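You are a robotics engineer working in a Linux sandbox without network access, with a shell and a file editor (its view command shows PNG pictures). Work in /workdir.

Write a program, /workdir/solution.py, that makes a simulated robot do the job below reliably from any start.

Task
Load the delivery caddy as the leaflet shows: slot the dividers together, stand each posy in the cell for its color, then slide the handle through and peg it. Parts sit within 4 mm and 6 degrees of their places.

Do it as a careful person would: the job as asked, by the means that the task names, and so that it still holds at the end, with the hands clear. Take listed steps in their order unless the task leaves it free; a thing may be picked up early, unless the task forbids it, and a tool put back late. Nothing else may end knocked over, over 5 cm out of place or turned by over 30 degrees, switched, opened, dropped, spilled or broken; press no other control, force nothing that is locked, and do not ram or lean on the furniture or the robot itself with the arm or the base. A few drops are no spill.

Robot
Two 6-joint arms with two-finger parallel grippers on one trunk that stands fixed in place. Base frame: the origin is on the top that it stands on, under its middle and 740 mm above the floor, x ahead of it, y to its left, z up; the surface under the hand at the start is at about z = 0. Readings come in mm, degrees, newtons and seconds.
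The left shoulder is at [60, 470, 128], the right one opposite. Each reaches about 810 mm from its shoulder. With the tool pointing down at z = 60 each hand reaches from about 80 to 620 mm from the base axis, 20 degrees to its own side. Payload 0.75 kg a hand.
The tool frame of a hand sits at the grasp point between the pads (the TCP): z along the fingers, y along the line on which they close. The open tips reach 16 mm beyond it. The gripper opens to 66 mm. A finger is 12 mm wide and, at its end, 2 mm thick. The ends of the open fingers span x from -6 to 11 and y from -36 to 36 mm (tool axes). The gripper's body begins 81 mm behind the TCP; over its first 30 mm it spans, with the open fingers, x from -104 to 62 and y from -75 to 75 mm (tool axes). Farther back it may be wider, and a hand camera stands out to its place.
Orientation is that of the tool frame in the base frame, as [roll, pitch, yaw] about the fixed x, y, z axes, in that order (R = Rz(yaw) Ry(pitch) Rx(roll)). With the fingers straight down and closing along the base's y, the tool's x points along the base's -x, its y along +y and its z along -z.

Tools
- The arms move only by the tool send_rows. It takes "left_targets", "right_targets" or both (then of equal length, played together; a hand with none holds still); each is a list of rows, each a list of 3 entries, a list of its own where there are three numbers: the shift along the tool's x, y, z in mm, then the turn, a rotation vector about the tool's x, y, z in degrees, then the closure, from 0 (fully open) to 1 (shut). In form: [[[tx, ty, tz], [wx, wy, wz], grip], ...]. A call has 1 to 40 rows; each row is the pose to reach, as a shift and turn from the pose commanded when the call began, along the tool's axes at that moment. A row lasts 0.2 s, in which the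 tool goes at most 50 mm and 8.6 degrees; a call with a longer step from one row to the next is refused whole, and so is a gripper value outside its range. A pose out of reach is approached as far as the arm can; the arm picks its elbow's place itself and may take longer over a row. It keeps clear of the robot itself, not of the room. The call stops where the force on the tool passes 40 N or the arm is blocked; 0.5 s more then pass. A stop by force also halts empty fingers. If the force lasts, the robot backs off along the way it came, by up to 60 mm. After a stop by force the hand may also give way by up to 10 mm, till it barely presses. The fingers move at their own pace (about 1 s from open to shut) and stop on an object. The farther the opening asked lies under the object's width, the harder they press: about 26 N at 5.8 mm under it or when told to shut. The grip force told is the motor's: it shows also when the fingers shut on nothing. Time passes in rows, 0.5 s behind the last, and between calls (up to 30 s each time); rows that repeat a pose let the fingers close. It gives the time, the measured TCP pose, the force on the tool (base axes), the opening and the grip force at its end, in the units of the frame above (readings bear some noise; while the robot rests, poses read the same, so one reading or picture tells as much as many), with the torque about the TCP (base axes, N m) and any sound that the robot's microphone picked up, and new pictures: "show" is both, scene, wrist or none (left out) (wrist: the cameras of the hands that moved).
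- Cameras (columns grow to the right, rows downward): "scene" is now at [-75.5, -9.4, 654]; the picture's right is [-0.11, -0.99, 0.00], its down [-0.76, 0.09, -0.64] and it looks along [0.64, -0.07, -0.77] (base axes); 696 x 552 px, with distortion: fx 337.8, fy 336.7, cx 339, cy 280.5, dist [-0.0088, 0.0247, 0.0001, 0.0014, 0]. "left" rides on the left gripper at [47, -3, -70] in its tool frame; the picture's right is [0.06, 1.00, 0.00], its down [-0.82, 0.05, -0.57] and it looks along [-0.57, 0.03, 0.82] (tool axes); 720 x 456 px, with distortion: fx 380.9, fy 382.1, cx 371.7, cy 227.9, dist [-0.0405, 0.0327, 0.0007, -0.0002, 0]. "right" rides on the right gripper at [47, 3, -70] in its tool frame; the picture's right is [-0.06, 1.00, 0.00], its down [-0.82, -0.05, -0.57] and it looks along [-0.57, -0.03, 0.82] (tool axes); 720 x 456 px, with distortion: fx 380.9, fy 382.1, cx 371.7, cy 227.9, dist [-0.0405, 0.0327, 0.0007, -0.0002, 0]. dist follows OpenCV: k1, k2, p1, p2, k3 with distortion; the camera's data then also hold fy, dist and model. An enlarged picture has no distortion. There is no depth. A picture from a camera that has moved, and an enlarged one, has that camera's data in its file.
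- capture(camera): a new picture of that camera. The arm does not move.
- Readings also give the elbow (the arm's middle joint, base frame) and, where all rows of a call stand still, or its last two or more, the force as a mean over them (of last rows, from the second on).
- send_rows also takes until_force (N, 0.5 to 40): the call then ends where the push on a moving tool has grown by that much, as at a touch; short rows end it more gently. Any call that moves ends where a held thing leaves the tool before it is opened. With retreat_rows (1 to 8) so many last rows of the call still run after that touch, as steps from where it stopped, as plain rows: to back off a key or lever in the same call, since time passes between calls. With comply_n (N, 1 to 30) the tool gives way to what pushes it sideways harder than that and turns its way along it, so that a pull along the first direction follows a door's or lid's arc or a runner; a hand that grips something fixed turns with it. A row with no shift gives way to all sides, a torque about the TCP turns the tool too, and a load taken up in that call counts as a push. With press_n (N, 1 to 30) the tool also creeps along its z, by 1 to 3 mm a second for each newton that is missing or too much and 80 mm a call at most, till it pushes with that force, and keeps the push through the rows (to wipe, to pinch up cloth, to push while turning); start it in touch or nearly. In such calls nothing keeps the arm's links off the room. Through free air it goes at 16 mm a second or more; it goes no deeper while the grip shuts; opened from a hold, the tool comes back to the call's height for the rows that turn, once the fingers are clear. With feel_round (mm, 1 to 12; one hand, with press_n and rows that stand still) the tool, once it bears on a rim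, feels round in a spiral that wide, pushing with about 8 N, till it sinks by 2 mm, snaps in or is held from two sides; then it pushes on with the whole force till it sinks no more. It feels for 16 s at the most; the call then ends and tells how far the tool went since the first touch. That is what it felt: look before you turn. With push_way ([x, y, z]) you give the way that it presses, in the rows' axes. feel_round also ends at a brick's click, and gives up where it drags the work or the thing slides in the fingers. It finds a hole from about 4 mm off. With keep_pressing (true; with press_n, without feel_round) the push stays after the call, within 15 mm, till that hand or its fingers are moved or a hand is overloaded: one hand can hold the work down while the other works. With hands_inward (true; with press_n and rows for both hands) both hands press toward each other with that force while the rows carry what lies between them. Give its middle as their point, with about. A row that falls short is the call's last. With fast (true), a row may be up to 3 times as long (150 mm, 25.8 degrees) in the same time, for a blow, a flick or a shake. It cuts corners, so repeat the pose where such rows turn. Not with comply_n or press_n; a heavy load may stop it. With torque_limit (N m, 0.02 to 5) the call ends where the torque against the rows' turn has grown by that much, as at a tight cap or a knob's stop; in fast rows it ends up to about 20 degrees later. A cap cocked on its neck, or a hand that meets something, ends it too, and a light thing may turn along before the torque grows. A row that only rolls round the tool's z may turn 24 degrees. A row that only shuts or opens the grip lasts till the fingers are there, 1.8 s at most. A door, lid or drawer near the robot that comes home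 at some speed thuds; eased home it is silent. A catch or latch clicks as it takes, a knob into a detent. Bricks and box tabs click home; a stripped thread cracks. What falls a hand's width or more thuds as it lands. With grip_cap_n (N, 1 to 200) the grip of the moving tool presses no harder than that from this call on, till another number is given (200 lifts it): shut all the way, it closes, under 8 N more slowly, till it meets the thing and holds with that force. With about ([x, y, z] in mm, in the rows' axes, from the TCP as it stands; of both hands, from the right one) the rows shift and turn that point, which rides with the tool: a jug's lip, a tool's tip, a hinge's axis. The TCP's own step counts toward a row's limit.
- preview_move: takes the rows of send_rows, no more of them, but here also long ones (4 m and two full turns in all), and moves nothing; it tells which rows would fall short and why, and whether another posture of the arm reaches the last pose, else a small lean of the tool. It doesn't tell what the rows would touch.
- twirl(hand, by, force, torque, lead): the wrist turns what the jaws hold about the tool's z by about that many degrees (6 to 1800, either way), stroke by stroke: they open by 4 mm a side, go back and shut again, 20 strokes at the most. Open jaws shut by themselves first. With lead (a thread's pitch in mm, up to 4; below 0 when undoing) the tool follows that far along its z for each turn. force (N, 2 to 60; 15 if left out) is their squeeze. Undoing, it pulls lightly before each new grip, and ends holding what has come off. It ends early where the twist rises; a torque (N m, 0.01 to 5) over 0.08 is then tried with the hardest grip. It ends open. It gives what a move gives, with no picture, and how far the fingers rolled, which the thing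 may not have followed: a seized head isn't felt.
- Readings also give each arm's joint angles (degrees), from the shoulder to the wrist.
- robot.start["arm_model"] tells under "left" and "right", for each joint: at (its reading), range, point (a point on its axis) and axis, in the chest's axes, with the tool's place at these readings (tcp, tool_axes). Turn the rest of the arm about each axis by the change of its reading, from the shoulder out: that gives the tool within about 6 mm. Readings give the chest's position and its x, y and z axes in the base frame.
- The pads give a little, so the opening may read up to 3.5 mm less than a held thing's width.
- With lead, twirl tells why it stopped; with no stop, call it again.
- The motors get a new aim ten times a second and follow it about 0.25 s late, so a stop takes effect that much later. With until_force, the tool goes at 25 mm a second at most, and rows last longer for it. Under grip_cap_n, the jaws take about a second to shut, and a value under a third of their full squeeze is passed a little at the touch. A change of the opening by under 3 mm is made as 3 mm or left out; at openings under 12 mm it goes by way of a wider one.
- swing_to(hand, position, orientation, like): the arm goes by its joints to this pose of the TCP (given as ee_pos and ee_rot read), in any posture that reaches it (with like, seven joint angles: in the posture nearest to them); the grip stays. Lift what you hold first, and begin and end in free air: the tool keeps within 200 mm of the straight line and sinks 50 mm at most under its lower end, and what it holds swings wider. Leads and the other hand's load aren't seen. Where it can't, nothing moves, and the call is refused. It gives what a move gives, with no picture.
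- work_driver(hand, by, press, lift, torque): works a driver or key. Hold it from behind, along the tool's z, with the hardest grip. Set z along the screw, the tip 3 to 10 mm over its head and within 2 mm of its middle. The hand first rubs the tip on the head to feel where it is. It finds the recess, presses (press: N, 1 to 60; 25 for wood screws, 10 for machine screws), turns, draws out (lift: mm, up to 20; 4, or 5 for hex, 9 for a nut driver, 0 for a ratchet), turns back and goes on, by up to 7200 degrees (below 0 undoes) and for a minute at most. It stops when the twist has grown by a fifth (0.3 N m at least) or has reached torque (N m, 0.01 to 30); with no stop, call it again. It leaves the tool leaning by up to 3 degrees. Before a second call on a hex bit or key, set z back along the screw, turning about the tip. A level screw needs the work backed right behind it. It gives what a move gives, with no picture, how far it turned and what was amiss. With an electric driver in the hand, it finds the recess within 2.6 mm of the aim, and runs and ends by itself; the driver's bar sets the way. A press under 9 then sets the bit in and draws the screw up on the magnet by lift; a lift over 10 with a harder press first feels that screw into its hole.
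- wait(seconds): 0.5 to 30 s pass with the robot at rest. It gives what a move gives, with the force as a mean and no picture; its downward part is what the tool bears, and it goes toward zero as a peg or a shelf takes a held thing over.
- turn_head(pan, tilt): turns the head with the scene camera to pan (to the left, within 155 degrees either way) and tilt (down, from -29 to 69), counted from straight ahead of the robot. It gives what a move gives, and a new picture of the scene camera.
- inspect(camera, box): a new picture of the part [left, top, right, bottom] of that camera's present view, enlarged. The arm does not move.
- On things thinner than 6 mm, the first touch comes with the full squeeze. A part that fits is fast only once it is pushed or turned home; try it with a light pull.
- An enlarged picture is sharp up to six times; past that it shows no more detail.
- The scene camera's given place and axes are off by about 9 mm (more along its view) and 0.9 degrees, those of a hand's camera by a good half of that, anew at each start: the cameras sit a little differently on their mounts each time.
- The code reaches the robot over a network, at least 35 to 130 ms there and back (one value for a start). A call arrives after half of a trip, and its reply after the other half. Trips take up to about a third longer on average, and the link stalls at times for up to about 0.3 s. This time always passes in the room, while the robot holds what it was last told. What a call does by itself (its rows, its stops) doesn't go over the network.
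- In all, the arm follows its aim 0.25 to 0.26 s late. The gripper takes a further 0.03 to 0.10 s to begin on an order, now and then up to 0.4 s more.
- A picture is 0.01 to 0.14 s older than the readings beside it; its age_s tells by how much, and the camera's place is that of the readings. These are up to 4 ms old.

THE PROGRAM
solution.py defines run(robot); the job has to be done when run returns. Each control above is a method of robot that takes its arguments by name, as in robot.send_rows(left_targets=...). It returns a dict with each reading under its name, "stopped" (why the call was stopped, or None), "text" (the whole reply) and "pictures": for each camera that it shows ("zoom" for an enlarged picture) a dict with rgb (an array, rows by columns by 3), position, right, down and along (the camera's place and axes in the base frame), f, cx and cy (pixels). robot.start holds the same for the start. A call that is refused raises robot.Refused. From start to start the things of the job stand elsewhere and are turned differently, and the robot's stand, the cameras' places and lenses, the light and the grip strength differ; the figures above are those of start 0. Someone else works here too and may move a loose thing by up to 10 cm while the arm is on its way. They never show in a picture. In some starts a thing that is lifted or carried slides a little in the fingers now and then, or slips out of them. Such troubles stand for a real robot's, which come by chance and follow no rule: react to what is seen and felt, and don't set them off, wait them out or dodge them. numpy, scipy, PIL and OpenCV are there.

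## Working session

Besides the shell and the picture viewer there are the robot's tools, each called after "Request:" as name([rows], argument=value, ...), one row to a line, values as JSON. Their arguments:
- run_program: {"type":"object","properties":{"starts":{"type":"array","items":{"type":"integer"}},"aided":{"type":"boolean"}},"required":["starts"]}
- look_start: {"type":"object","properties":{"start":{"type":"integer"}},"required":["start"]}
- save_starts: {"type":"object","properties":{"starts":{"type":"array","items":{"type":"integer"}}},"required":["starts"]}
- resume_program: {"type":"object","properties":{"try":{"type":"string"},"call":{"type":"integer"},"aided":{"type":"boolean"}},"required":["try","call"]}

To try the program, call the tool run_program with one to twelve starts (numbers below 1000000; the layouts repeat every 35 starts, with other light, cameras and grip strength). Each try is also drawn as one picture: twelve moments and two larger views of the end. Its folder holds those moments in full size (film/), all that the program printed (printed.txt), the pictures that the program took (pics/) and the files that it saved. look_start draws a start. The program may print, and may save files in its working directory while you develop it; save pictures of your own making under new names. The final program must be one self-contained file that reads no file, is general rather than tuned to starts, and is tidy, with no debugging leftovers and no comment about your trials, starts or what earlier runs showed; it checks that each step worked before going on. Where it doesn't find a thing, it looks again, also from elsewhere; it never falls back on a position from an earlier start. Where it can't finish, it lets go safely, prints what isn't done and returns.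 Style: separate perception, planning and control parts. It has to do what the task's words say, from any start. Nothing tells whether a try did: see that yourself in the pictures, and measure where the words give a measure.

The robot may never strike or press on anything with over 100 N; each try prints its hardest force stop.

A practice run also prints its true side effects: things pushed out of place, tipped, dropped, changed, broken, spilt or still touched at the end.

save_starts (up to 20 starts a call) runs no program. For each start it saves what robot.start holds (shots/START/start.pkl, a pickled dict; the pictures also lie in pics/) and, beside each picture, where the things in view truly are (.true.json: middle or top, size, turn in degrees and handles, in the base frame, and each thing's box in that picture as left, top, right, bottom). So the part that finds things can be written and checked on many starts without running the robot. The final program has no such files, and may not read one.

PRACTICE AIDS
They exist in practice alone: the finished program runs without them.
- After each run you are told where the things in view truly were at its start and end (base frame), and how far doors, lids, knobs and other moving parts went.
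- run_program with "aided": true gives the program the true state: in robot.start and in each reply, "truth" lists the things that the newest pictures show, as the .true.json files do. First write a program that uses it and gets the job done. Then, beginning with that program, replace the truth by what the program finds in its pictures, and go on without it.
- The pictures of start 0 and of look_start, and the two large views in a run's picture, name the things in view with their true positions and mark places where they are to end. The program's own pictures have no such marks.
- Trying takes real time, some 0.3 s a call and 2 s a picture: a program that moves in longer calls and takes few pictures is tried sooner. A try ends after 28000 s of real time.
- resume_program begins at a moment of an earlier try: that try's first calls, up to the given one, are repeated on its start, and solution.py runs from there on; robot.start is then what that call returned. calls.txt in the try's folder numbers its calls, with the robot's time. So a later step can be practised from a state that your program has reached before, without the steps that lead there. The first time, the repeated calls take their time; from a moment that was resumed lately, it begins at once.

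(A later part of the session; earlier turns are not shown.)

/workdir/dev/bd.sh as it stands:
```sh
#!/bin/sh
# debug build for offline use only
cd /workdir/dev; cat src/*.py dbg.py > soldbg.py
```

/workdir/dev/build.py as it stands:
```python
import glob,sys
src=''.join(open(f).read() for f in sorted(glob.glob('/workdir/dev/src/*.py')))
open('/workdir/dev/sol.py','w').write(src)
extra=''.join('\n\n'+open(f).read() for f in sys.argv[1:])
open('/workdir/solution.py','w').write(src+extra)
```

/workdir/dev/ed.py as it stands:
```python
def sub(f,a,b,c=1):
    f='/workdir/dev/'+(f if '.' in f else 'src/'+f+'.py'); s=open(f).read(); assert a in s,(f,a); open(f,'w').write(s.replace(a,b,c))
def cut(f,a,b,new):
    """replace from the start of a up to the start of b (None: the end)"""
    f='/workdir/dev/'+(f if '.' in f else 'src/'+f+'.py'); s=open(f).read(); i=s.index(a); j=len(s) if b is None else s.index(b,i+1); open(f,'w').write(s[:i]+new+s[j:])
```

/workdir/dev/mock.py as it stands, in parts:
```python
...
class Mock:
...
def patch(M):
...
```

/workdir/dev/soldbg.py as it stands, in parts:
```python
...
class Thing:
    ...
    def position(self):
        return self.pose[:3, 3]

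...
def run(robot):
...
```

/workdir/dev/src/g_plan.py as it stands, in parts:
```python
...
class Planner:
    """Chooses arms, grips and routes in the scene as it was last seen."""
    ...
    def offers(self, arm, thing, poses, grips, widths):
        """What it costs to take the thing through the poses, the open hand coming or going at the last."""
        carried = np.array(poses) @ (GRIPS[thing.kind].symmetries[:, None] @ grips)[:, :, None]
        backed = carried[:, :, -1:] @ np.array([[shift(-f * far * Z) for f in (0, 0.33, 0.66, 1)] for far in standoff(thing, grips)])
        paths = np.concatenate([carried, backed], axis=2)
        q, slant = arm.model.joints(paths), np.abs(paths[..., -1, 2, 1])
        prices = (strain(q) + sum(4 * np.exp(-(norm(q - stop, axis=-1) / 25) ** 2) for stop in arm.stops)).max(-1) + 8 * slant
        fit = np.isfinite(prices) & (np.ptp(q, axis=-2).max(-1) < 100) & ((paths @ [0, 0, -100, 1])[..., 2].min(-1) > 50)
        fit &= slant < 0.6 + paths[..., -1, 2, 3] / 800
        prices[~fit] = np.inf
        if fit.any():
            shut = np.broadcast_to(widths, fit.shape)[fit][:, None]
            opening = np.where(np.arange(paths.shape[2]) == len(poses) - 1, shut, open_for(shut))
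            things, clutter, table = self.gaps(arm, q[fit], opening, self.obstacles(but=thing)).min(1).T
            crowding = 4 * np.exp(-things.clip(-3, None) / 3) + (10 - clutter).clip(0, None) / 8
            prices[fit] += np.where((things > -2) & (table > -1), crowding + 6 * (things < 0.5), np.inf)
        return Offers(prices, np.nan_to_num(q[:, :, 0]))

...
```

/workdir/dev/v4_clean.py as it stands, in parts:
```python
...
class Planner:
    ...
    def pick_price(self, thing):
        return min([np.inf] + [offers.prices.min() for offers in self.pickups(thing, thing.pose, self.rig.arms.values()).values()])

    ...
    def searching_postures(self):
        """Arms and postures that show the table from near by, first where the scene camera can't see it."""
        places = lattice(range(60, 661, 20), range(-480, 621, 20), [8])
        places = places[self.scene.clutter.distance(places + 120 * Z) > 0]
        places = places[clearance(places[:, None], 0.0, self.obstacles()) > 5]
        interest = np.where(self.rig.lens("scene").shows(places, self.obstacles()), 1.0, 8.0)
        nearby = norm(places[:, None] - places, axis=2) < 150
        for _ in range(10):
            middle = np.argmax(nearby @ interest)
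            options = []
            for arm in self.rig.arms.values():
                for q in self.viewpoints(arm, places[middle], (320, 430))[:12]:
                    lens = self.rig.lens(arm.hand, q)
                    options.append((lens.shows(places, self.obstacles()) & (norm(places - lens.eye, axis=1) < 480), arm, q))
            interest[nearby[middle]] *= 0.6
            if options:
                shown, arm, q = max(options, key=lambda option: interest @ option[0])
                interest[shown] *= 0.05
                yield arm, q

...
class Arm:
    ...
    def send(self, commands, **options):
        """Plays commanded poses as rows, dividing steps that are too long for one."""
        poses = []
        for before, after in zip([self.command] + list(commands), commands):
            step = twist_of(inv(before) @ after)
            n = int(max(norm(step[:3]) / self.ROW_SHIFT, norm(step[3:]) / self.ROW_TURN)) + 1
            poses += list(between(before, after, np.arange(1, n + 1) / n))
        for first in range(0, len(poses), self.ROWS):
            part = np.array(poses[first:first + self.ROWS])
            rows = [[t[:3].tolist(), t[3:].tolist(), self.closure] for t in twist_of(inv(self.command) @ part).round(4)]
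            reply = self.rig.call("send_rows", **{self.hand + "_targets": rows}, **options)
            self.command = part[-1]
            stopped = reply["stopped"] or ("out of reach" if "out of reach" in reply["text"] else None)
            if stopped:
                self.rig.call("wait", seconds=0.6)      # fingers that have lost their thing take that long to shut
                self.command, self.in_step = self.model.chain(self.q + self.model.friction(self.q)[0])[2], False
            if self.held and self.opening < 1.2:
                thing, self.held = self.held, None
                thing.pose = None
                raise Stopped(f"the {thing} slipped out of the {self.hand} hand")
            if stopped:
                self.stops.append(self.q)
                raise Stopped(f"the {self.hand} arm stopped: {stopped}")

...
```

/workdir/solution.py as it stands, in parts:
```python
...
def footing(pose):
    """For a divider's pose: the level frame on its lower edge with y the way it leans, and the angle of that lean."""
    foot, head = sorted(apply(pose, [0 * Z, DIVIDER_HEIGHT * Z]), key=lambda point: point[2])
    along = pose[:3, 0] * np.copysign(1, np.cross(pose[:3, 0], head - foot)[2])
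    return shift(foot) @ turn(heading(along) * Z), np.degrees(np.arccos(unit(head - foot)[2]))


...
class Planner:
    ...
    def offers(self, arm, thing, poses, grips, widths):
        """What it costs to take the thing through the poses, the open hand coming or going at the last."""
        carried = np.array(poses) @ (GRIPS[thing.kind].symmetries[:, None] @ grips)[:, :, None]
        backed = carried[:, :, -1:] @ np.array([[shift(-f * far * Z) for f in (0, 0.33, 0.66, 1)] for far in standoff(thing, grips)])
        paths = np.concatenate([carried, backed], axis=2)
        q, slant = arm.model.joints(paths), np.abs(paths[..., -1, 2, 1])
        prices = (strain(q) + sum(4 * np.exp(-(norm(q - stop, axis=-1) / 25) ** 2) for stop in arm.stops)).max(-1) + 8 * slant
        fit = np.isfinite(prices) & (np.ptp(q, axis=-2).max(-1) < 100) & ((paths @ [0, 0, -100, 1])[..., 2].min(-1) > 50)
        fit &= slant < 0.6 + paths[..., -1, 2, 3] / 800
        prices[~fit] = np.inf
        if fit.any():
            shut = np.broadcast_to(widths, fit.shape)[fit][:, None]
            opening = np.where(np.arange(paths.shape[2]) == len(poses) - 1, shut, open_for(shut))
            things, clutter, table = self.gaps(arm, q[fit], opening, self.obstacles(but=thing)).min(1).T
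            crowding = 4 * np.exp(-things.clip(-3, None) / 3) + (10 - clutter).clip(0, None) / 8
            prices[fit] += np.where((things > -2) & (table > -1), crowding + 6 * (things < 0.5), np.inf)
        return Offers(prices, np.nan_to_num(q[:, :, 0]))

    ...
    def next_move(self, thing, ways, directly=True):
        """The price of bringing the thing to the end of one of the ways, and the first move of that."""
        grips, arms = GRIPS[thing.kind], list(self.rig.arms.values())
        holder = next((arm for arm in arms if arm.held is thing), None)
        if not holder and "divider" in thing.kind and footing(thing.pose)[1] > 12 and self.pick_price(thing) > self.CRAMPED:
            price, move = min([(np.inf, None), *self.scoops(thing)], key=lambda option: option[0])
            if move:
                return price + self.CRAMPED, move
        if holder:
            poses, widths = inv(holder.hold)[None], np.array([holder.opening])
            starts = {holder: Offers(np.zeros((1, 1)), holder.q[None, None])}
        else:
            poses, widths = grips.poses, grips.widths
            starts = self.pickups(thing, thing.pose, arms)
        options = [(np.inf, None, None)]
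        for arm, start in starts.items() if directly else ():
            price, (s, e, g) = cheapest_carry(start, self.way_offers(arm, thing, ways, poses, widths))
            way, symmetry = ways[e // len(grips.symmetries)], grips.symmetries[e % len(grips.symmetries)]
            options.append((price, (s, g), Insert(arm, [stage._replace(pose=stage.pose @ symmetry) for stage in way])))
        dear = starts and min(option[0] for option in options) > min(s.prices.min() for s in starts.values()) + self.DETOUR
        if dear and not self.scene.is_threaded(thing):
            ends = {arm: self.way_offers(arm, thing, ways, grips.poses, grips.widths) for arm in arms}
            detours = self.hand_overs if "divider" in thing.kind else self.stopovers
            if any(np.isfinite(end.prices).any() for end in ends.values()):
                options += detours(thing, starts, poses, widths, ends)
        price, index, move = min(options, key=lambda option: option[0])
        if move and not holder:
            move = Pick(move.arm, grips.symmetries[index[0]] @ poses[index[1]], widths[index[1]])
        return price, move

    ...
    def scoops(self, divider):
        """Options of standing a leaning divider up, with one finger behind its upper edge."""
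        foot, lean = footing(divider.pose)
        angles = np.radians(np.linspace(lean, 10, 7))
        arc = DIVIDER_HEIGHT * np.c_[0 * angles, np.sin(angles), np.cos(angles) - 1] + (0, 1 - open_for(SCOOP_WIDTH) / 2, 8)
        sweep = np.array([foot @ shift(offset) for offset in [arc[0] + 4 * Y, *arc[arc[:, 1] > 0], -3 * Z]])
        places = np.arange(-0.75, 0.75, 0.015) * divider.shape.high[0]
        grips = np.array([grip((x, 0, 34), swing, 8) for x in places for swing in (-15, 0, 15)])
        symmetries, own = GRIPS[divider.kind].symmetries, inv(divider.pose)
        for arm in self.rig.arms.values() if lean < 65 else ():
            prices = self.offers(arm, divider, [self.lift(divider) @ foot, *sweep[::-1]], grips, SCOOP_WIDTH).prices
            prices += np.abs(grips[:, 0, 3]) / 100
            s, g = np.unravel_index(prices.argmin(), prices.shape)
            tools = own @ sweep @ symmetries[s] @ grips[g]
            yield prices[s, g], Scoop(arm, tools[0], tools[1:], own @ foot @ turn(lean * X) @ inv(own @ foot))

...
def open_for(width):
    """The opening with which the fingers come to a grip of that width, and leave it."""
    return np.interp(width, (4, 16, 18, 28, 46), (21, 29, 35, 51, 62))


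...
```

Request:
run_program(starts=[462,463,475,478,479,480,481,482], aided=true)

```text
start 462: the program ran to its end; ended at 923 s after 396 calls; force stops 0; side effects: none; picture: runs/046_start462/film.png
truly, at the start (base frame, mm): delivery caddy middle [330.0, 9.0, 87.0], turned -89.0 degrees; long divider middle [400.0, 331.0, 28.0], turned 0.0 degrees; short divider middle [325.0, 295.0, 28.0], turned 0.0 degrees; short divider middle [475.0, 295.0, 28.0], turned 0.0 degrees; short divider middle [400.0, 259.0, 28.0], turned 0.0 degrees; table posy middle [461.0, -60.0, 62.0], turned -99.0 degrees; table posy middle [330.0, -248.0, 62.0], turned 109.0 degrees; table posy middle [456.0, -287.0, 62.0], turned -35.0 degrees; table posy middle [231.0, -228.0, 62.0], turned 60.0 degrees; table posy middle [68.0, -201.0, 62.0], turned -3.0 degrees; table posy middle [206.0, -317.0, 62.0], turned -101.0 degrees; table posy middle [469.0, -155.0, 62.0], turned 11.0 degrees; table posy middle [164.0, -70.0, 62.0], turned -104.0 degrees; handle bar middle [220.0, 30.0, 9.0], turned -90.0 degrees; handle peg middle [481.0, 383.0, 8.0], turned -8.0 degrees; handle peg middle [132.0, 81.0, 8.0], turned -59.0 degrees
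truly, at the end (base frame, mm): delivery caddy middle [330.0, 9.0, 87.0], turned -89.0 degrees; long divider middle [330.0, 9.0, 32.0], turned -89.0 degrees; short divider middle [331.0, -55.0, 32.0], turned 1.0 degrees; short divider middle [330.0, 10.0, 32.0], turned 1.0 degrees; short divider middle [398.0, 263.0, 28.0], turned 0.0 degrees; table posy middle [461.0, -60.0, 62.0], turned -99.0 degrees; table posy middle [330.0, -248.0, 62.0], turned 109.0 degrees; table posy middle [456.0, -287.0, 62.0], turned -35.0 degrees; table posy middle [231.0, -228.0, 62.0], turned 60.0 degrees; table posy middle [68.0, -201.0, 62.0], turned -3.0 degrees; table posy middle [206.0, -317.0, 62.0], turned -101.0 degrees; table posy middle [469.0, -155.0, 62.0], turned 11.0 degrees; table posy middle [164.0, -70.0, 62.0], turned -104.0 degrees; handle bar middle [220.0, 30.0, 9.0], turned -90.0 degrees; handle peg middle [477.0, 375.0, 8.0], turned -7.0 degrees; handle peg middle [132.0, 81.0, 8.0], turned -59.0 degrees
7 setbacks; Not done: the left short divider, the yellow posy of the back row, the pink posy of the back row, th done 393 201 1357 (0.95, 618)

start 463: the program ran to its end; ended at 747 s after 434 calls; force stops 0; side effects: none; picture: runs/046_start463/film.png
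truly, at the start (base frame, mm): delivery caddy middle [329.0, -29.0, 87.0], turned -90.0 degrees; long divider middle [404.0, 329.0, 28.0], turned -11.0 degrees; short divider middle [324.0, 307.0, 28.0], turned -11.0 degrees; short divider middle [471.0, 279.0, 28.0], turned -11.0 degrees; short divider middle [391.0, 258.0, 28.0], turned -11.0 degrees; table posy middle [419.0, -370.0, 62.0], turned -91.0 degrees; table posy middle [250.0, -277.0, 62.0], turned -79.0 degrees; table posy middle [477.0, -279.0, 62.0], turned -77.0 degrees; table posy middle [69.0, -106.0, 62.0], turned -108.0 degrees; table posy middle [282.0, -373.0, 62.0], turned 40.0 degrees; table posy middle [558.0, -286.0, 62.0], turned -107.0 degrees; table posy middle [382.0, -223.0, 62.0], turned -85.0 degrees; table posy middle [168.0, -287.0, 62.0], turned -111.0 degrees; handle bar middle [183.0, -42.0, 9.0], turned -78.0 degrees; handle peg middle [441.0, 207.0, 8.0], turned -38.0 degrees; handle peg middle [397.0, 143.0, 8.0], turned 110.0 degrees
truly, at the end (base frame, mm): delivery caddy middle [329.0, -29.0, 87.0], turned -90.0 degrees; long divider middle [328.0, -29.0, 32.0], turned -89.0 degrees; short divider middle [328.0, -29.0, 32.0], turned 0.0 degrees; short divider middle [473.0, 258.0, 28.0], turned -10.0 degrees; short divider middle [328.0, -93.0, 32.0], turned -180.0 degrees; table posy middle [419.0, -370.0, 62.0], turned -91.0 degrees; table posy middle [250.0, -277.0, 62.0], turned -79.0 degrees; table posy middle [477.0, -279.0, 62.0], turned -77.0 degrees; table posy middle [69.0, -106.0, 62.0], turned -108.0 degrees; table posy middle [282.0, -373.0, 62.0], turned 40.0 degrees; table posy middle [558.0, -286.0, 62.0], turned -107.0 degrees; table posy middle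 [382.0, -223.0, 62.0], turned -85.0 degrees; table posy middle [168.0, -287.0, 62.0], turned -111.0 degrees; handle bar middle [183.0, -42.0, 9.0], turned -78.0 degrees; handle peg middle [456.0, 191.0, 8.0], turned 134.0 degrees; handle peg middle [397.0, 143.0, 8.0], turned 110.0 degrees
7 setbacks; Not done: the left short divider, the yellow posy of the back row, the pink posy of the back row, th done 431 187 1083 (0.93, 704)

start 475: the program ran to its end; ended at 432 s after 268 calls; force stops 0; side effects: none; picture: runs/046_start475/film.png
truly, at the start (base frame, mm): delivery caddy middle [384.0, 67.0, 87.0], turned -95.0 degrees; long divider middle [400.0, 364.0, 28.0], turned -12.0 degrees; short divider middle [320.0, 344.0, 28.0], turned -12.0 degrees; short divider middle [467.0, 314.0, 28.0], turned -12.0 degrees; short divider middle [386.0, 294.0, 28.0], turned -12.0 degrees; table posy middle [103.0, -124.0, 62.0], turned 124.0 degrees; table posy middle [449.0, -315.0, 62.0], turned 6.0 degrees; table posy middle [299.0, -348.0, 62.0], turned 87.0 degrees; table posy middle [100.0, 7.0, 62.0], turned -42.0 degrees; table posy middle [299.0, -272.0, 62.0], turned -161.0 degrees; table posy middle [415.0, -231.0, 62.0], turned 103.0 degrees; table posy middle [33.0, -215.0, 62.0], turned 57.0 degrees; table posy middle [305.0, -176.0, 62.0], turned 36.0 degrees; handle bar middle [189.0, -49.0, 9.0], turned 84.0 degrees; handle peg middle [177.0, 179.0, 8.0], turned 169.0 degrees; handle peg middle [115.0, 185.0, 8.0], turned 80.0 degrees
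truly, at the end (base frame, mm): delivery caddy middle [383.0, 68.0, 87.0], turned -95.0 degrees; long divider middle [383.0, 68.0, 32.0], turned -95.0 degrees; short divider middle [382.0, 67.0, 32.0], turned 175.0 degrees; short divider middle [377.0, 4.0, 32.0], turned -5.0 degrees; short divider middle [370.0, 257.0, 2.0], turned -12.0 degrees; table posy middle [103.0, -124.0, 62.0], turned 124.0 degrees; table posy middle [449.0, -315.0, 62.0], turned 6.0 degrees; table posy middle [299.0, -348.0, 62.0], turned 87.0 degrees; table posy middle [100.0, 7.0, 62.0], turned -42.0 degrees; table posy middle [299.0, -272.0, 62.0], turned -161.0 degrees; table posy middle [415.0, -231.0, 62.0], turned 103.0 degrees; table posy middle [33.0, -215.0, 62.0], turned 57.0 degrees; table posy middle [305.0, -176.0, 62.0], turned 36.0 degrees; handle bar middle [189.0, -49.0, 9.0], turned 84.0 degrees; handle peg middle [177.0, 179.0, 8.0], turned 169.0 degrees; handle peg middle [115.0, 185.0, 8.0], turned 80.0 degrees
3 setbacks; Not done: the left short divider, the yellow posy of the back row, the pink posy of the back row, th done 265 108 554 (0.9, 422)

start 478: the program ran to its end; ended at 516 s after 315 calls; force stops 0; side effects: none; picture: runs/046_start478/film.png
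truly, at the start (base frame, mm): delivery caddy middle [333.0, 80.0, 87.0], turned -96.0 degrees; long divider middle [384.0, 420.0, 28.0], turned 2.0 degrees; short divider middle [310.0, 381.0, 28.0], turned 2.0 degrees; short divider middle [460.0, 387.0, 28.0], turned 2.0 degrees; short divider middle [387.0, 348.0, 28.0], turned 2.0 degrees; table posy middle [129.0, -39.0, 62.0], turned -17.0 degrees; table posy middle [316.0, -186.0, 62.0], turned 125.0 degrees; table posy middle [399.0, -232.0, 62.0], turned 3.0 degrees; table posy middle [478.0, -77.0, 62.0], turned -167.0 degrees; table posy middle [224.0, -197.0, 62.0], turned -64.0 degrees; table posy middle [509.0, -220.0, 62.0], turned -57.0 degrees; table posy middle [399.0, -147.0, 62.0], turned 89.0 degrees; table posy middle [75.0, -218.0, 62.0], turned 30.0 degrees; handle bar middle [201.0, 76.0, 9.0], turned -89.0 degrees; handle peg middle [137.0, 51.0, 8.0], turned 123.0 degrees; handle peg middle [145.0, 100.0, 8.0], turned -40.0 degrees
truly, at the end (base frame, mm): delivery caddy middle [333.0, 80.0, 87.0], turned -96.0 degrees; long divider middle [333.0, 80.0, 32.0], turned -96.0 degrees; short divider middle [333.0, 80.0, 32.0], turned -6.0 degrees; short divider middle [460.0, 387.0, 28.0], turned 3.0 degrees; short divider middle [326.0, 17.0, 32.0], turned 174.0 degrees; table posy middle [129.0, -39.0, 62.0], turned -17.0 degrees; table posy middle [316.0, -186.0, 62.0], turned 125.0 degrees; table posy middle [399.0, -232.0, 62.0], turned 3.0 degrees; table posy middle [478.0, -77.0, 62.0], turned -167.0 degrees; table posy middle [224.0, -197.0, 62.0], turned -64.0 degrees; table posy middle [509.0, -220.0, 62.0], turned -57.0 degrees; table posy middle [399.0, -147.0, 62.0],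 turned 89.0 degrees; table posy middle [75.0, -218.0, 62.0], turned 30.0 degrees; handle bar middle [201.0, 76.0, 9.0], turned -89.0 degrees; handle peg middle [137.0, 51.0, 8.0], turned 123.0 degrees; handle peg middle [145.0, 100.0, 8.0], turned -40.0 degrees
4 setbacks; Not done: the left short divider, the yellow posy of the back row, the pink posy of the back row, th done 312 134 721 (0.9, 804)

start 479: the program ran to its end; ended at 555 s after 304 calls; force stops 0; side effects: none; picture: runs/046_start479/film.png
truly, at the start (base frame, mm): delivery caddy middle [334.0, 1.0, 87.0], turned -110.0 degrees; long divider middle [370.0, 303.0, 28.0], turned -7.0 degrees; short divider middle [291.0, 276.0, 28.0], turned -7.0 degrees; short divider middle [440.0, 258.0, 28.0], turned -7.0 degrees; short divider middle [361.0, 231.0, 28.0], turned -7.0 degrees; table posy middle [536.0, -314.0, 62.0], turned -17.0 degrees; table posy middle [31.0, -259.0, 62.0], turned 107.0 degrees; table posy middle [268.0, -291.0, 62.0], turned 1.0 degrees; table posy middle [158.0, -249.0, 62.0], turned 32.0 degrees; table posy middle [256.0, -386.0, 62.0], turned 4.0 degrees; table posy middle [412.0, -336.0, 62.0], turned 27.0 degrees; table posy middle [391.0, -234.0, 62.0], turned 16.0 degrees; table posy middle [107.0, -26.0, 62.0], turned 36.0 degrees; handle bar middle [175.0, 1.0, 9.0], turned -88.0 degrees; handle peg middle [88.0, 128.0, 8.0], turned -126.0 degrees; handle peg middle [275.0, 351.0, 8.0], turned 146.0 degrees
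truly, at the end (base frame, mm): delivery caddy middle [333.0, 1.0, 87.0], turned -111.0 degrees; long divider middle [333.0, 1.0, 32.0], turned -111.0 degrees; short divider middle [332.0, 1.0, 32.0], turned -21.0 degrees; short divider middle [310.0, -58.0, 32.0], turned -21.0 degrees; short divider middle [348.0, 195.0, 2.0], turned -7.0 degrees; table posy middle [536.0, -314.0, 62.0], turned -17.0 degrees; table posy middle [31.0, -259.0, 62.0], turned 107.0 degrees; table posy middle [268.0, -291.0, 62.0], turned 1.0 degrees; table posy middle [158.0, -249.0, 62.0], turned 32.0 degrees; table posy middle [256.0, -386.0, 62.0], turned 4.0 degrees; table posy middle [412.0, -336.0, 62.0], turned 27.0 degrees; table posy middle [391.0, -234.0, 62.0], turned 16.0 degrees; table posy middle [107.0, -26.0, 62.0], turned 36.0 degrees; handle bar middle [175.0, 1.0, 9.0], turned -88.0 degrees; handle peg middle [88.0, 128.0, 8.0], turned -126.0 degrees; handle peg middle [274.0, 366.0, 8.0], turned 143.0 degrees
4 setbacks; Not done: the left short divider, the yellow posy of the back row, the pink posy of the back row, th done 301 132 863 (0.94, 817)

start 480: the program ran to its end; ended at 454 s after 299 calls; force stops 0; side effects: none; picture: runs/046_start480/film.png
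truly, at the start (base frame, mm): delivery caddy middle [336.0, 51.0, 87.0], turned -85.0 degrees; long divider middle [431.0, 373.0, 28.0], turned -14.0 degrees; short divider middle [350.0, 357.0, 28.0], turned -14.0 degrees; short divider middle [495.0, 320.0, 28.0], turned -14.0 degrees; short divider middle [413.0, 303.0, 28.0], turned -14.0 degrees; table posy middle [96.0, -272.0, 62.0], turned 27.0 degrees; table posy middle [312.0, -151.0, 62.0], turned -115.0 degrees; table posy middle [619.0, -297.0, 62.0], turned -30.0 degrees; table posy middle [213.0, -287.0, 62.0], turned -78.0 degrees; table posy middle [120.0, -171.0, 62.0], turned -50.0 degrees; table posy middle [454.0, -288.0, 62.0], turned -86.0 degrees; table posy middle [466.0, -197.0, 62.0], turned -9.0 degrees; table posy middle [334.0, -325.0, 62.0], turned -82.0 degrees; handle bar middle [220.0, 30.0, 9.0], turned -90.0 degrees; handle peg middle [176.0, 44.0, 8.0], turned 87.0 degrees; handle peg middle [86.0, 228.0, 8.0], turned 3.0 degrees
truly, at the end (base frame, mm): delivery caddy middle [336.0, 51.0, 87.0], turned -85.0 degrees; long divider middle [336.0, 51.0, 32.0], turned -85.0 degrees; short divider middle [336.0, 52.0, 32.0], turned -175.0 degrees; short divider middle [494.0, 316.0, 28.0], turned -12.0 degrees; short divider middle [341.0, -12.0, 32.0], turned -175.0 degrees; table posy middle [96.0, -272.0, 62.0], turned 27.0 degrees; table posy middle [312.0, -151.0, 62.0], turned -115.0 degrees; table posy middle [619.0, -297.0, 62.0], turned -30.0 degrees; table posy middle [213.0, -287.0, 62.0], turned -78.0 degrees; table posy middle [120.0, -171.0, 62.0], turned -50.0 degrees; table posy middle [454.0, -288.0, 62.0], turned -86.0 degrees; table posy middle [466.0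, -197.0, 62.0], turned -9.0 degrees; table posy middle [334.0, -325.0, 62.0], turned -82.0 degrees; handle bar middle [220.0, 30.0, 9.0], turned -90.0 degrees; handle peg middle [176.0, 44.0, 8.0], turned 87.0 degrees; handle peg middle [86.0, 228.0, 8.0], turned 3.0 degrees
3 setbacks; Not done: the left short divider, the yellow posy of the back row, the pink posy of the back row, th done 296 120 571 (0.93, 465)

start 481: the program ran to its end; ended at 559 s after 341 calls; force stops 0; side effects: none; picture: runs/046_start481/film.png
truly, at the start (base frame, mm): delivery caddy middle [345.0, 30.0, 87.0], turned -90.0 degrees; long divider middle [388.0, 340.0, 28.0], turned 0.0 degrees; short divider middle [313.0, 305.0, 28.0], turned 0.0 degrees; short divider middle [463.0, 304.0, 28.0], turned 0.0 degrees; short divider middle [388.0, 268.0, 28.0], turned 0.0 degrees; table posy middle [451.0, -296.0, 62.0], turned 118.0 degrees; table posy middle [473.0, 14.0, 62.0], turned -104.0 degrees; table posy middle [262.0, -225.0, 62.0], turned 167.0 degrees; table posy middle [101.0, -211.0, 62.0], turned -92.0 degrees; table posy middle [348.0, -308.0, 62.0], turned -157.0 degrees; table posy middle [433.0, -213.0, 62.0], turned 179.0 degrees; table posy middle [470.0, -84.0, 62.0], turned -33.0 degrees; table posy middle [199.0, -350.0, 62.0], turned 14.0 degrees; handle bar middle [146.0, 29.0, 9.0], turned -116.0 degrees; handle peg middle [299.0, 398.0, 8.0], turned 24.0 degrees; handle peg middle [437.0, 399.0, 8.0], turned -58.0 degrees
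truly, at the end (base frame, mm): delivery caddy middle [341.0, 21.0, 87.0], turned -88.0 degrees; long divider middle [341.0, 20.0, 32.0], turned -88.0 degrees; short divider middle [343.0, -43.0, 32.0], turned 2.0 degrees; short divider middle [341.0, 20.0, 32.0], turned 2.0 degrees; short divider middle [386.0, 228.0, 2.0], turned -4.0 degrees; table posy middle [451.0, -296.0, 62.0], turned 118.0 degrees; table posy middle [473.0, 14.0, 62.0], turned -104.0 degrees; table posy middle [262.0, -225.0, 62.0], turned 167.0 degrees; table posy middle [101.0, -211.0, 62.0], turned -92.0 degrees; table posy middle [348.0, -308.0, 62.0], turned -157.0 degrees; table posy middle [433.0, -213.0, 62.0], turned 179.0 degrees; table posy middle [470.0, -84.0, 62.0], turned -33.0 degrees; table posy middle [199.0, -350.0, 62.0], turned 14.0 degrees; handle bar middle [146.0, 29.0, 9.0], turned -116.0 degrees; handle peg middle [297.0, 396.0, 8.0], turned 24.0 degrees; handle peg middle [431.0, 409.0, 8.0], turned 105.0 degrees
4 setbacks; Not done: the left short divider, the yellow posy of the back row, the pink posy of the back row, th done 338 140 798 (0.93, 914)

start 482: the program ran to its end; ended at 455 s after 295 calls; force stops 0; side effects: none; picture: runs/046_start482/film.png
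truly, at the start (base frame, mm): delivery caddy middle [345.0, 30.0, 87.0], turned -90.0 degrees; long divider middle [422.0, 355.0, 28.0], turned 0.0 degrees; short divider middle [347.0, 318.0, 28.0], turned 0.0 degrees; short divider middle [497.0, 319.0, 28.0], turned 0.0 degrees; short divider middle [422.0, 283.0, 28.0], turned 0.0 degrees; table posy middle [395.0, -199.0, 62.0], turned -70.0 degrees; table posy middle [290.0, -272.0, 62.0], turned 0.0 degrees; table posy middle [527.0, -421.0, 62.0], turned -177.0 degrees; table posy middle [127.0, -76.0, 62.0], turned 167.0 degrees; table posy middle [291.0, -186.0, 62.0], turned -26.0 degrees; table posy middle [178.0, -187.0, 62.0], turned 74.0 degrees; table posy middle [468.0, -108.0, 62.0], turned 153.0 degrees; table posy middle [191.0, -295.0, 62.0], turned 134.0 degrees; handle bar middle [235.0, 51.0, 9.0], turned -87.0 degrees; handle peg middle [296.0, 203.0, 8.0], turned -117.0 degrees; handle peg middle [150.0, 63.0, 8.0], turned 35.0 degrees
truly, at the end (base frame, mm): delivery caddy middle [345.0, 29.0, 87.0], turned -90.0 degrees; long divider middle [345.0, 29.0, 32.0], turned -90.0 degrees; short divider middle [345.0, -35.0, 32.0], turned -180.0 degrees; short divider middle [497.0, 322.0, 28.0], turned 0.0 degrees; short divider middle [345.0, 29.0, 32.0], turned -180.0 degrees; table posy middle [395.0, -199.0, 62.0], turned -70.0 degrees; table posy middle [290.0, -272.0, 62.0], turned 0.0 degrees; table posy middle [527.0, -421.0, 62.0], turned -177.0 degrees; table posy middle [127.0, -76.0, 62.0], turned 167.0 degrees; table posy middle [291.0, -186.0, 62.0], turned -26.0 degrees; table posy middle [178.0, -187.0, 62.0], turned 74.0 degrees; table posy middle [468.0, -108.0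, 62.0], turned 153.0 degrees; table posy middle [191.0, -295.0, 62.0], turned 134.0 degrees; handle bar middle [235.0, 51.0, 9.0], turned -87.0 degrees; handle peg middle [296.0, 203.0, 8.0], turned -117.0 degrees; handle peg middle [150.0, 63.0, 8.0], turned 35.0 degrees
3 setbacks; Not done: the left short divider, the yellow posy of the back row, the pink posy of the back row, th done 292 114 584 (0.94, 516)
```

```bash
cd /workdir; cp dev/v4_clean.py solution.py; for d in runs/046_*; do echo "## $d"; grep "FALLEN\|Setback\|TAB\|plan.*\(Scoop\|None\)\|grip.* o \(5\|4\|0\)\|NOT\|Error" $d/out.txt | uniq | sed 's/ divider//; s/Setback: the/SB/; s/F \[.*\] o/o/; s/^ *//; s/slipped out of the/slip/' | cut -c1-60 | tr '\n' '|' | cut -c1-1500; echo; done
```

```text
## runs/046_start462
SB long slip left hand.|FALLEN long [ 9. 78.  1.] yaw -180 lean 89|FALLEN long [11. 78.  0.] yaw -180 lean 89|SB long is not where it was expected.|FALLEN long [-2. 68. 17.] yaw 1 lean 87|FALLEN long [-1. 69. 16.] yaw 1 lean 86|TAB goal [298.6 378.1  32.6]|grip 264.7 left [296.9 377.9  31.1] o 0.0 19.8  |SB fingers missed the long.|Setback: a part is nowhere to be seen.|FALLEN long [ 1. 18. 36.] yaw -1 lean 30|NOT FOUND long [(0.43, 279), (0.58, 211)] call 207 o 6 |SB long is not where it was expected.|FALLEN long [-14.  76.   7.] yaw 1 lean 89|TAB goal [284.4 385.2  18.2]|grip 686.2 left [282.6 384.9  18.1] o 57.6 32.2  |SB short slip left hand.|FALLEN short [-75.  -1.  26.] yaw 0 lean 6|SB short slip left hand.|FALLEN short [  2. -40.  18.] yaw -1 lean 19|

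## runs/046_start463
SB long slip left hand.|FALLEN long [ 1. 66.  9.] yaw 0 lean 66|TAB goal [314.9 390.2  20.5]|grip 185.8 left [315.4 388.3  22.3] o 0.0 18.6  |SB fingers missed the long.|FALLEN long [27. 61. 12.] yaw 1 lean 60|FALLEN long [25. 64. 11.] yaw 0 lean 59|TAB goal [340.3 378.7  20.3]|grip 239.5 left [339.6 377.2  21.5] o 0.0 18.8  |SB fingers missed the long.|FALLEN long [19. 51. 31.] yaw 1 lean 59|TAB goal [334.  357.5  43.2]|grip 324.0 left [333.6 356.   42. ] o 0.0 18.3  |SB fingers missed the long.|FALLEN long [17. 49. 34.] yaw 1 lean 59|SB long is not where it was expected.|FALLEN long [33. 63. 10.] yaw 0 lean 64|TAB goal [350.1 369.9  20.5]|grip 438.9 left [351.2 369.2  20.2] o 57.6 24.1  |SB short slip left hand.|FALLEN short [ -2. -23.  26.] yaw 0 lean 62|plan short [388. 240.  17.] 19.4 Scoop left  (0.5s) call 272|grip 555.8 right [260.9 -34.5 277.6] o 42.9 24.3  |SB short slip left hand.|FALLEN short [-75. -31.  18.] yaw -2 lean 89|TAB goal [288.2 278.6  34.2]|grip 692.8 left [289.1 279.1  34. ] o 57.6 24.3  |

## runs/046_start475
SB long slip left hand.|FALLEN long [-3. 73.  1.] yaw 0 lean 89|TAB goal [303.8 431.9  17.6]|grip 173.3 left [303.6 432.6  17. ] o 57.7 23.2  |SB short slip left hand.|FALLEN short [ -9. -75.   2.] yaw 0 lean 90|SB short slip left hand.|FALLEN short [-77.  26.  19.] yaw 2 lean 90|FALLEN short [ -9. -75.   2.] yaw 0 lean 90|TAB goal [343.1 349.6  34.2]|grip 361.2 left [343.8 349.1  34. ] o 57.7 23.1  |

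## runs/046_start478
SB long slip left hand.|FALLEN long [-6. 74.  2.] yaw 0 lean 89|TAB goal [275.2 463.3  16. ]|grip 186.6 left [274.1 462.9  15.7] o 57.3 32.3  |SB short slip left hand.|FALLEN short [ -2. -17.  28.] yaw 0 lean 62|plan short [380. 349.  18.] 10.9 Scoop left  (1.7s) call 154|grip 311.8 right [200.7   2.1 275.2] o 42.9 32.7  |SB short slip left hand.|FALLEN short [-76. -29.  20.] yaw 2 lean 89|TAB goal [272.2 363.4  34.3]|grip 424.1 left [272.8 362.9  34.1] o 57.7 33.5  |SBre is no clear route for the left arm.|FALLEN short [-76. -29.  68.] yaw 1 lean 89|FALLEN short [-178.   64.  293.] yaw -93 lean 90|

## runs/046_start479
SB long slip left hand.|FALLEN long [-139. -331.   21.] yaw -81 lean 1|FALLEN long [-139. -332.   21.] yaw -81 lean 1|NOT FOUND long [(0.33, 171), (0.38, 187)] call 94 o 3 |SB long is not where it was expected.|FALLEN long [ 1. 87.  3.] yaw 1 lean 88|TAB goal [275.3 381.9  31.9]|grip 344.4 left [273.3 382.2  28.7] o 57.8 23.9  |SB short slip left hand.|FALLEN short [ -8. -72.  -1.] yaw -1 lean 89|SB short slip left hand.|FALLEN short [-72.  11.  28.] yaw -1 lean 1|FALLEN short [ -8. -72.  -1.] yaw -1 lean 89|

## runs/046_start480
SB long slip left hand.|FALLEN long [-4. 73.  2.] yaw 0 lean 90|TAB goal [340.3 455.1  16.3]|grip 168.2 left [340.3 455.2  16.4] o 57.8 21.7  |SB short slip left hand.|FALLEN short [ -3. -18.  28.] yaw 0 lean 62|plan short [402. 310.  17.] 11.4 Scoop left  (0.3s) call 159|grip 288.6 right [201.2   2.1 274.8] o 43.0 21.6  |SB short slip left hand.|FALLEN short [-77.  26.  19.] yaw 2 lean 89|TAB goal [375.7 375.9  33.9]|grip 396.5 left [375.4 375.5  34.4] o 57.8 21.9  |

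## runs/046_start481
SB long slip left hand.|FALLEN long [-3. 73. 17.] yaw 2 lean 87|FALLEN long [-3. 73. 16.] yaw 2 lean 87|TAB goal [290.4 388.1  33.2]|grip 215.2 left [290.3 388.7  33.3] o 57.8 28.6  |SB long slip left hand.|FALLEN long [-12. 135.   4.] yaw 3 lean 78|FALLEN long [-11. 136.   3.] yaw 4 lean 78|TAB goal [281.2 449.8  18.3]|grip 284.2 left [281.1 449.   18.3] o 57.6 28.7  |SB short slip left hand.|FALLEN short [-77. -15.  25.] yaw 0 lean 62|plan short [311. 314.  17.] 9.3 Scoop left  (1.1s) call 203|grip 415.7 right [275.9 -19.3 278.3] o 43.0 28.2  |SB short slip left hand.|FALLEN short [ -2. -76.   0.] yaw -3 lean 90|

## runs/046_start482
SB long slip left hand.|FALLEN long [-3. 80.  1.] yaw 1 lean 89|TAB goal [305.1 399.3  16.9]|grip 193.2 left [305.5 399.1  15.9] o 57.7 26.6  |SB short slip left hand.|FALLEN short [-77.  30.  18.] yaw 2 lean 90|TAB goal [358.3 336.   34.3]|grip 295.5 left [358.7 336.7  33.8] o 57.7 26.9  |SB short slip left hand.|FALLEN short [  2. -21.  18.] yaw -8 lean 90|TAB goal [372.8 289.4  34.2]|grip 398.5 left [373.4 288.9  33.9] o 57.7 26.5  |
```

```bash
cd /workdir/dev; cat > _e.py <<'E'
from ed import *
sub('g_plan','''footing(thing.pose)[1] > 12 and self.pick_price(thing) > self.CRAMPED:
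            price, move = min([(np.inf, None), *self.scoops(thing)], key=lambda option: option[0])
            if move:
''','''12 < footing(thing.pose)[1] < 66 and self.pick_price(thing) > self.CRAMPED:
            price, move = min(self.scoops(thing), key=lambda option: option[0])
            if np.isfinite(price):
''')
sub('g_plan','for arm in self.rig.arms.values() if lean < 65 else ():','for arm in self.rig.arms.values():')
E
python3 _e.py; ./bd.sh; python3 build.py; cp ../solution.py v5_clean.py; cp v4_clean.py ../solution.py; diff v4_clean.py v5_clean.py | grep -c '^[<>]'; wc -l v4_clean.py v5_clean.py; awk 'length>140' v5_clean.py | wc -l; head -22 v5_clean.py
cat > runmock.sh <<'E'
export OMP_NUM_THREADS=1 OPENBLAS_NUM_THREADS=1; python3 mock.py $1 $(seq $2 2 $3) > m1.txt 2>&1 & python3 mock.py $1 $(seq $(($2+1)) 2 $3) > m2.txt 2>&1; wait; cat m1.txt m2.txt | sort -n | sed 's/<The caddy is loaded.>/OK/' | cut -c1-${4:-150}
E
bash runmock.sh 0 27 34
```

```text
189
  2172 v4_clean.py
  2261 v5_clean.py
  4433 total
0
"""Loads the delivery caddy: dividers, posies, handle bar and pegs, in the leaflet's order.

Lengths are in mm and angles in degrees. Poses are 4x4 matrices in the world frame, which is the
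base frame as the scene camera sees it, levelled so that the table is at z = 0.
"""
import itertools
from collections import namedtuple
from contextlib import suppress

import cv2
import numpy as np
from numpy.linalg import inv, norm
from scipy.ndimage import distance_transform_edt, map_coordinates, minimum_filter1d
from scipy.optimize import least_squares
from scipy.sparse.csgraph import dijkstra
from scipy.spatial import ConvexHull
from scipy.spatial.transform import Rotation

# ======================================================================================
# Geometry
# ======================================================================================
X, Y, Z = np.eye(3)
27 L L L L R R R R R R R R (4s)L_L95 L35@-96 L R OK 1700 42s
28 L L L L R R R R (3s)R L R R (3s)R150_[30mm]L32 R38@-93 L R OK 1869 39s
29 L L L L R R R_L L R R R R (2s)L32 L35@-96 L R OK 1828 27s
30 L L L L R R L R R R R R L32 L35@-96 L L_R OK 1819 31s
31 L L L L R R R R R L L R R38 L38@93 L L_R OK 1897 32s
32 L Lh L L R R R R R R R R (3s)L62 R38@-93 L L_R OK 1966 33s
33 L L L L L R L R R R L R L32 L38@-93 L L_R OK 1976 39s
34 L L L L R R R R (2s)R L L R (3s)L32 L35@-96 L L_R OK 1902 40s
```

```bash
cd /workdir/dev; cat bd.sh build.py; mv src src_v5; cp -r src_v4 src; ./bd.sh; rm -r src; mv src_v5 src; OMP_NUM_THREADS=1 python3 mock.py 0 32 2 12 29 6 | cut -c1-120; ./bd.sh; cmp ../solution.py v4_clean.py
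```

```text
#!/bin/sh
# debug build for offline use only
cd /workdir/dev; cat src/*.py dbg.py > soldbg.py
import glob,sys
src=''.join(open(f).read() for f in sorted(glob.glob('/workdir/dev/src/*.py')))
open('/workdir/dev/sol.py','w').write(src)
extra=''.join('\n\n'+open(f).read() for f in sys.argv[1:])
open('/workdir/solution.py','w').write(src+extra)
32 L Lh L L R R R R R R R R (3s)L62 R38@-93 L L_R <The caddy is loaded.> 1967 29s
2 L L L L L L L L (3s)R R L R_L L_L32 L38@-94 L L_R <The caddy is loaded.> 2177 50s
12 L L L L R R R R R R R R_L (3s)L35 R38@-93 L L_R <The caddy is loaded.> 2014 51s
29 L L L L R R R_L L (2s)R R R R (2s)L32 L35@-96 L R <The caddy is loaded.> 1837 25s
6 L L L L R R L R (3s)R R R R R35 (3s)L38@93 L R <The caddy is loaded.> 1763 36s
```

```bash
cd /workdir/dev; cat > w13.py <<'E'
from mock import *
import soldbg as S
nm=Planner.next_move
def f(s,t,w,*a):
    r=nm(s,t,w,*a)
    if t.kind==sys.argv[2]: print(t,t.position.round(),round(r[0],2),type(r[1]).__name__,r[1] and r[1].arm.hand)
    return r
Planner.next_move=f
n=int(sys.argv[1]); M=Mock(n,n,0); patch(M); S.run(M)
E
export OMP_NUM_THREADS=1; python3 w13.py 6 peg; sed -i 's/np.arange(paths.shape\[2\]) == len(poses) - 1/np.arange(paths.shape[2]) == -1/' soldbg.py; python3 w13.py 6 peg; ./bd.sh; grep -n -A8 "if fit.any" src_v4/g_plan.py
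```

```text
peg [130. 121.   8.] 2.88 Pick left
peg [304. 413.   8.] 1.2 Pick left
peg [304. 413.  30.] 1.2 Insert left
peg [130. 121.   8.] 4.45 Pick right
peg [130. 121.  30.] 4.45 Lay right
peg [175.   0.   7.] 1.44 Pick right
peg [175.  -0.  30.] 1.45 Insert right
The caddy is loaded.
peg [130. 121.   8.] 2.28 Pick left
peg [304. 413.   8.] 0.86 Pick left
peg [304. 413.  30.] 0.89 Insert left
peg [130. 121.   8.] 3.16 Pick right
peg [130. 121.  30.] 3.19 Insert right
The caddy is loaded.
168:        if fit.any():
169-            opening = np.broadcast_to(open_for(widths), fit.shape)[fit][:, None]
170-            things, clutter, table = self.gaps(arm, q[fit], opening, self.obstacles(but=thing)).min(1).T
171-            crowding = 4 * np.exp(-things.clip(-3, None) / 3) + (10 - clutter).clip(0, None) / 8
172-            prices[fit] += np.where((things > -2) & (table > -1), crowding + 6 * (things < 0.5), np.inf)
173-        return Offers(prices, np.nan_to_num(q[:, :, 0]))
174-
175-    def lift(self, thing):
176-        """The shift by which the thing is first raised; a threaded bar stays in its posts."""
```

```bash
cd /workdir/dev; cat > _e.py <<'E'
from ed import *
sub('g_plan','''            shut = np.broadcast_to(widths, fit.shape)[fit][:, None]
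            opening = np.where(np.arange(paths.shape[2]) == len(poses) - 1, shut, open_for(shut))
''','''            shut = np.broadcast_to(widths, fit.shape)[fit]
            opening = np.outer(open_for(shut), np.ones(paths.shape[2]))
            if "divider" in thing.kind:     # the fingers must not close round a neighbour as well
                opening[:, len(poses) - 1] = shut
''')
E
python3 _e.py; ./bd.sh; python3 build.py; cp ../solution.py v5_clean.py;  export OMP_NUM_THREADS=1; python3 mock.py 0 2 6 | cut -c1-120 & python3 mock.py 0 12 29 | cut -c1-120; wait; python3 -m py_compile ../solution.py; md5sum ../solution.py; cat meas.py
```

```text
12 L L L L R R R R R R R R_L (2s)L35 R38@-93 L L_R <The caddy is loaded.> 2014 56s
29 L L L L R R R_L L R R R R (2s)L32 L35@-96 L R <The caddy is loaded.> 1837 24s
2 L L L L L L L L (2s)R R L R_L L_L32 L38@-94 L L_R <The caddy is loaded.> 2177 52s
6 L L L L R R L R (2s)R R R R R35 (3s)L38@93 L R <The caddy is loaded.> 1763 35s
795696005d77adf5ac27353321352bdf  ../solution.py
"""lines: start  caddy x y yaw | long x y yaw | 3 shorts x y yaw | 8 posies x y | bar x y yaw | 2 pegs x y"""
import sys,numpy as np
COL='pink white purple yellow yellow pink white purple'.split()
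CELLS=[(c,(i-1.5)*63,y) for row,y in (('yellow pink white purple',31.5),('pink white purple yellow',-31.5)) for i,c in enumerate(row.split())]
for l in sys.stdin:
    v=list(map(float,l.replace('|',' ').split())); n=int(v[0]); c=np.array(v[1:3]); yaw=v[3]-180*(v[3]>0); a=np.radians(yaw)
    R=np.array([[np.cos(a),np.sin(a)],[-np.sin(a),np.cos(a)]]); loc=lambda p:R@(np.array(p[:2])-c); turn=lambda t,w:abs((t-yaw-w+90)%180-90)
    D=np.reshape(v[4:16],(4,3)); P=np.reshape(v[16:32],(8,2)); B=v[32:35]; G=np.reshape(v[35:39],(2,2)); N=np.linalg.norm
    div=[N(loc(D[0]))]+[N(p-(x,0)) for p,x in zip(sorted(map(loc,D[1:]),key=lambda p:p[0]),(-63,0,63))]
    best=[min((N(loc(p)-(x,y)),i) for i,(k,x,y) in enumerate(CELLS) if k==col) for p,col in zip(P,COL)]
    peg=[N(p-(x,0)) for p,x in zip(sorted(map(loc,G),key=lambda p:p[0]),(-146,146))]
    ang=max([turn(D[0,2],0),turn(B[2],0)]+[turn(d[2],90) for d in D[1:]]); worst=max(div+peg+[b[0] for b in best]+[N(loc(B))])
    print(n,f'div {max(div):.1f} posy {max(best)[0]:.1f} bar {N(loc(B)):.1f} peg {max(peg):.1f} turn {ang:.0f}','OK' if worst<4 and ang<6 and len({b[1] for b in best})==8 else 'BAD',' bar x',loc(B)[0].round(1))
```

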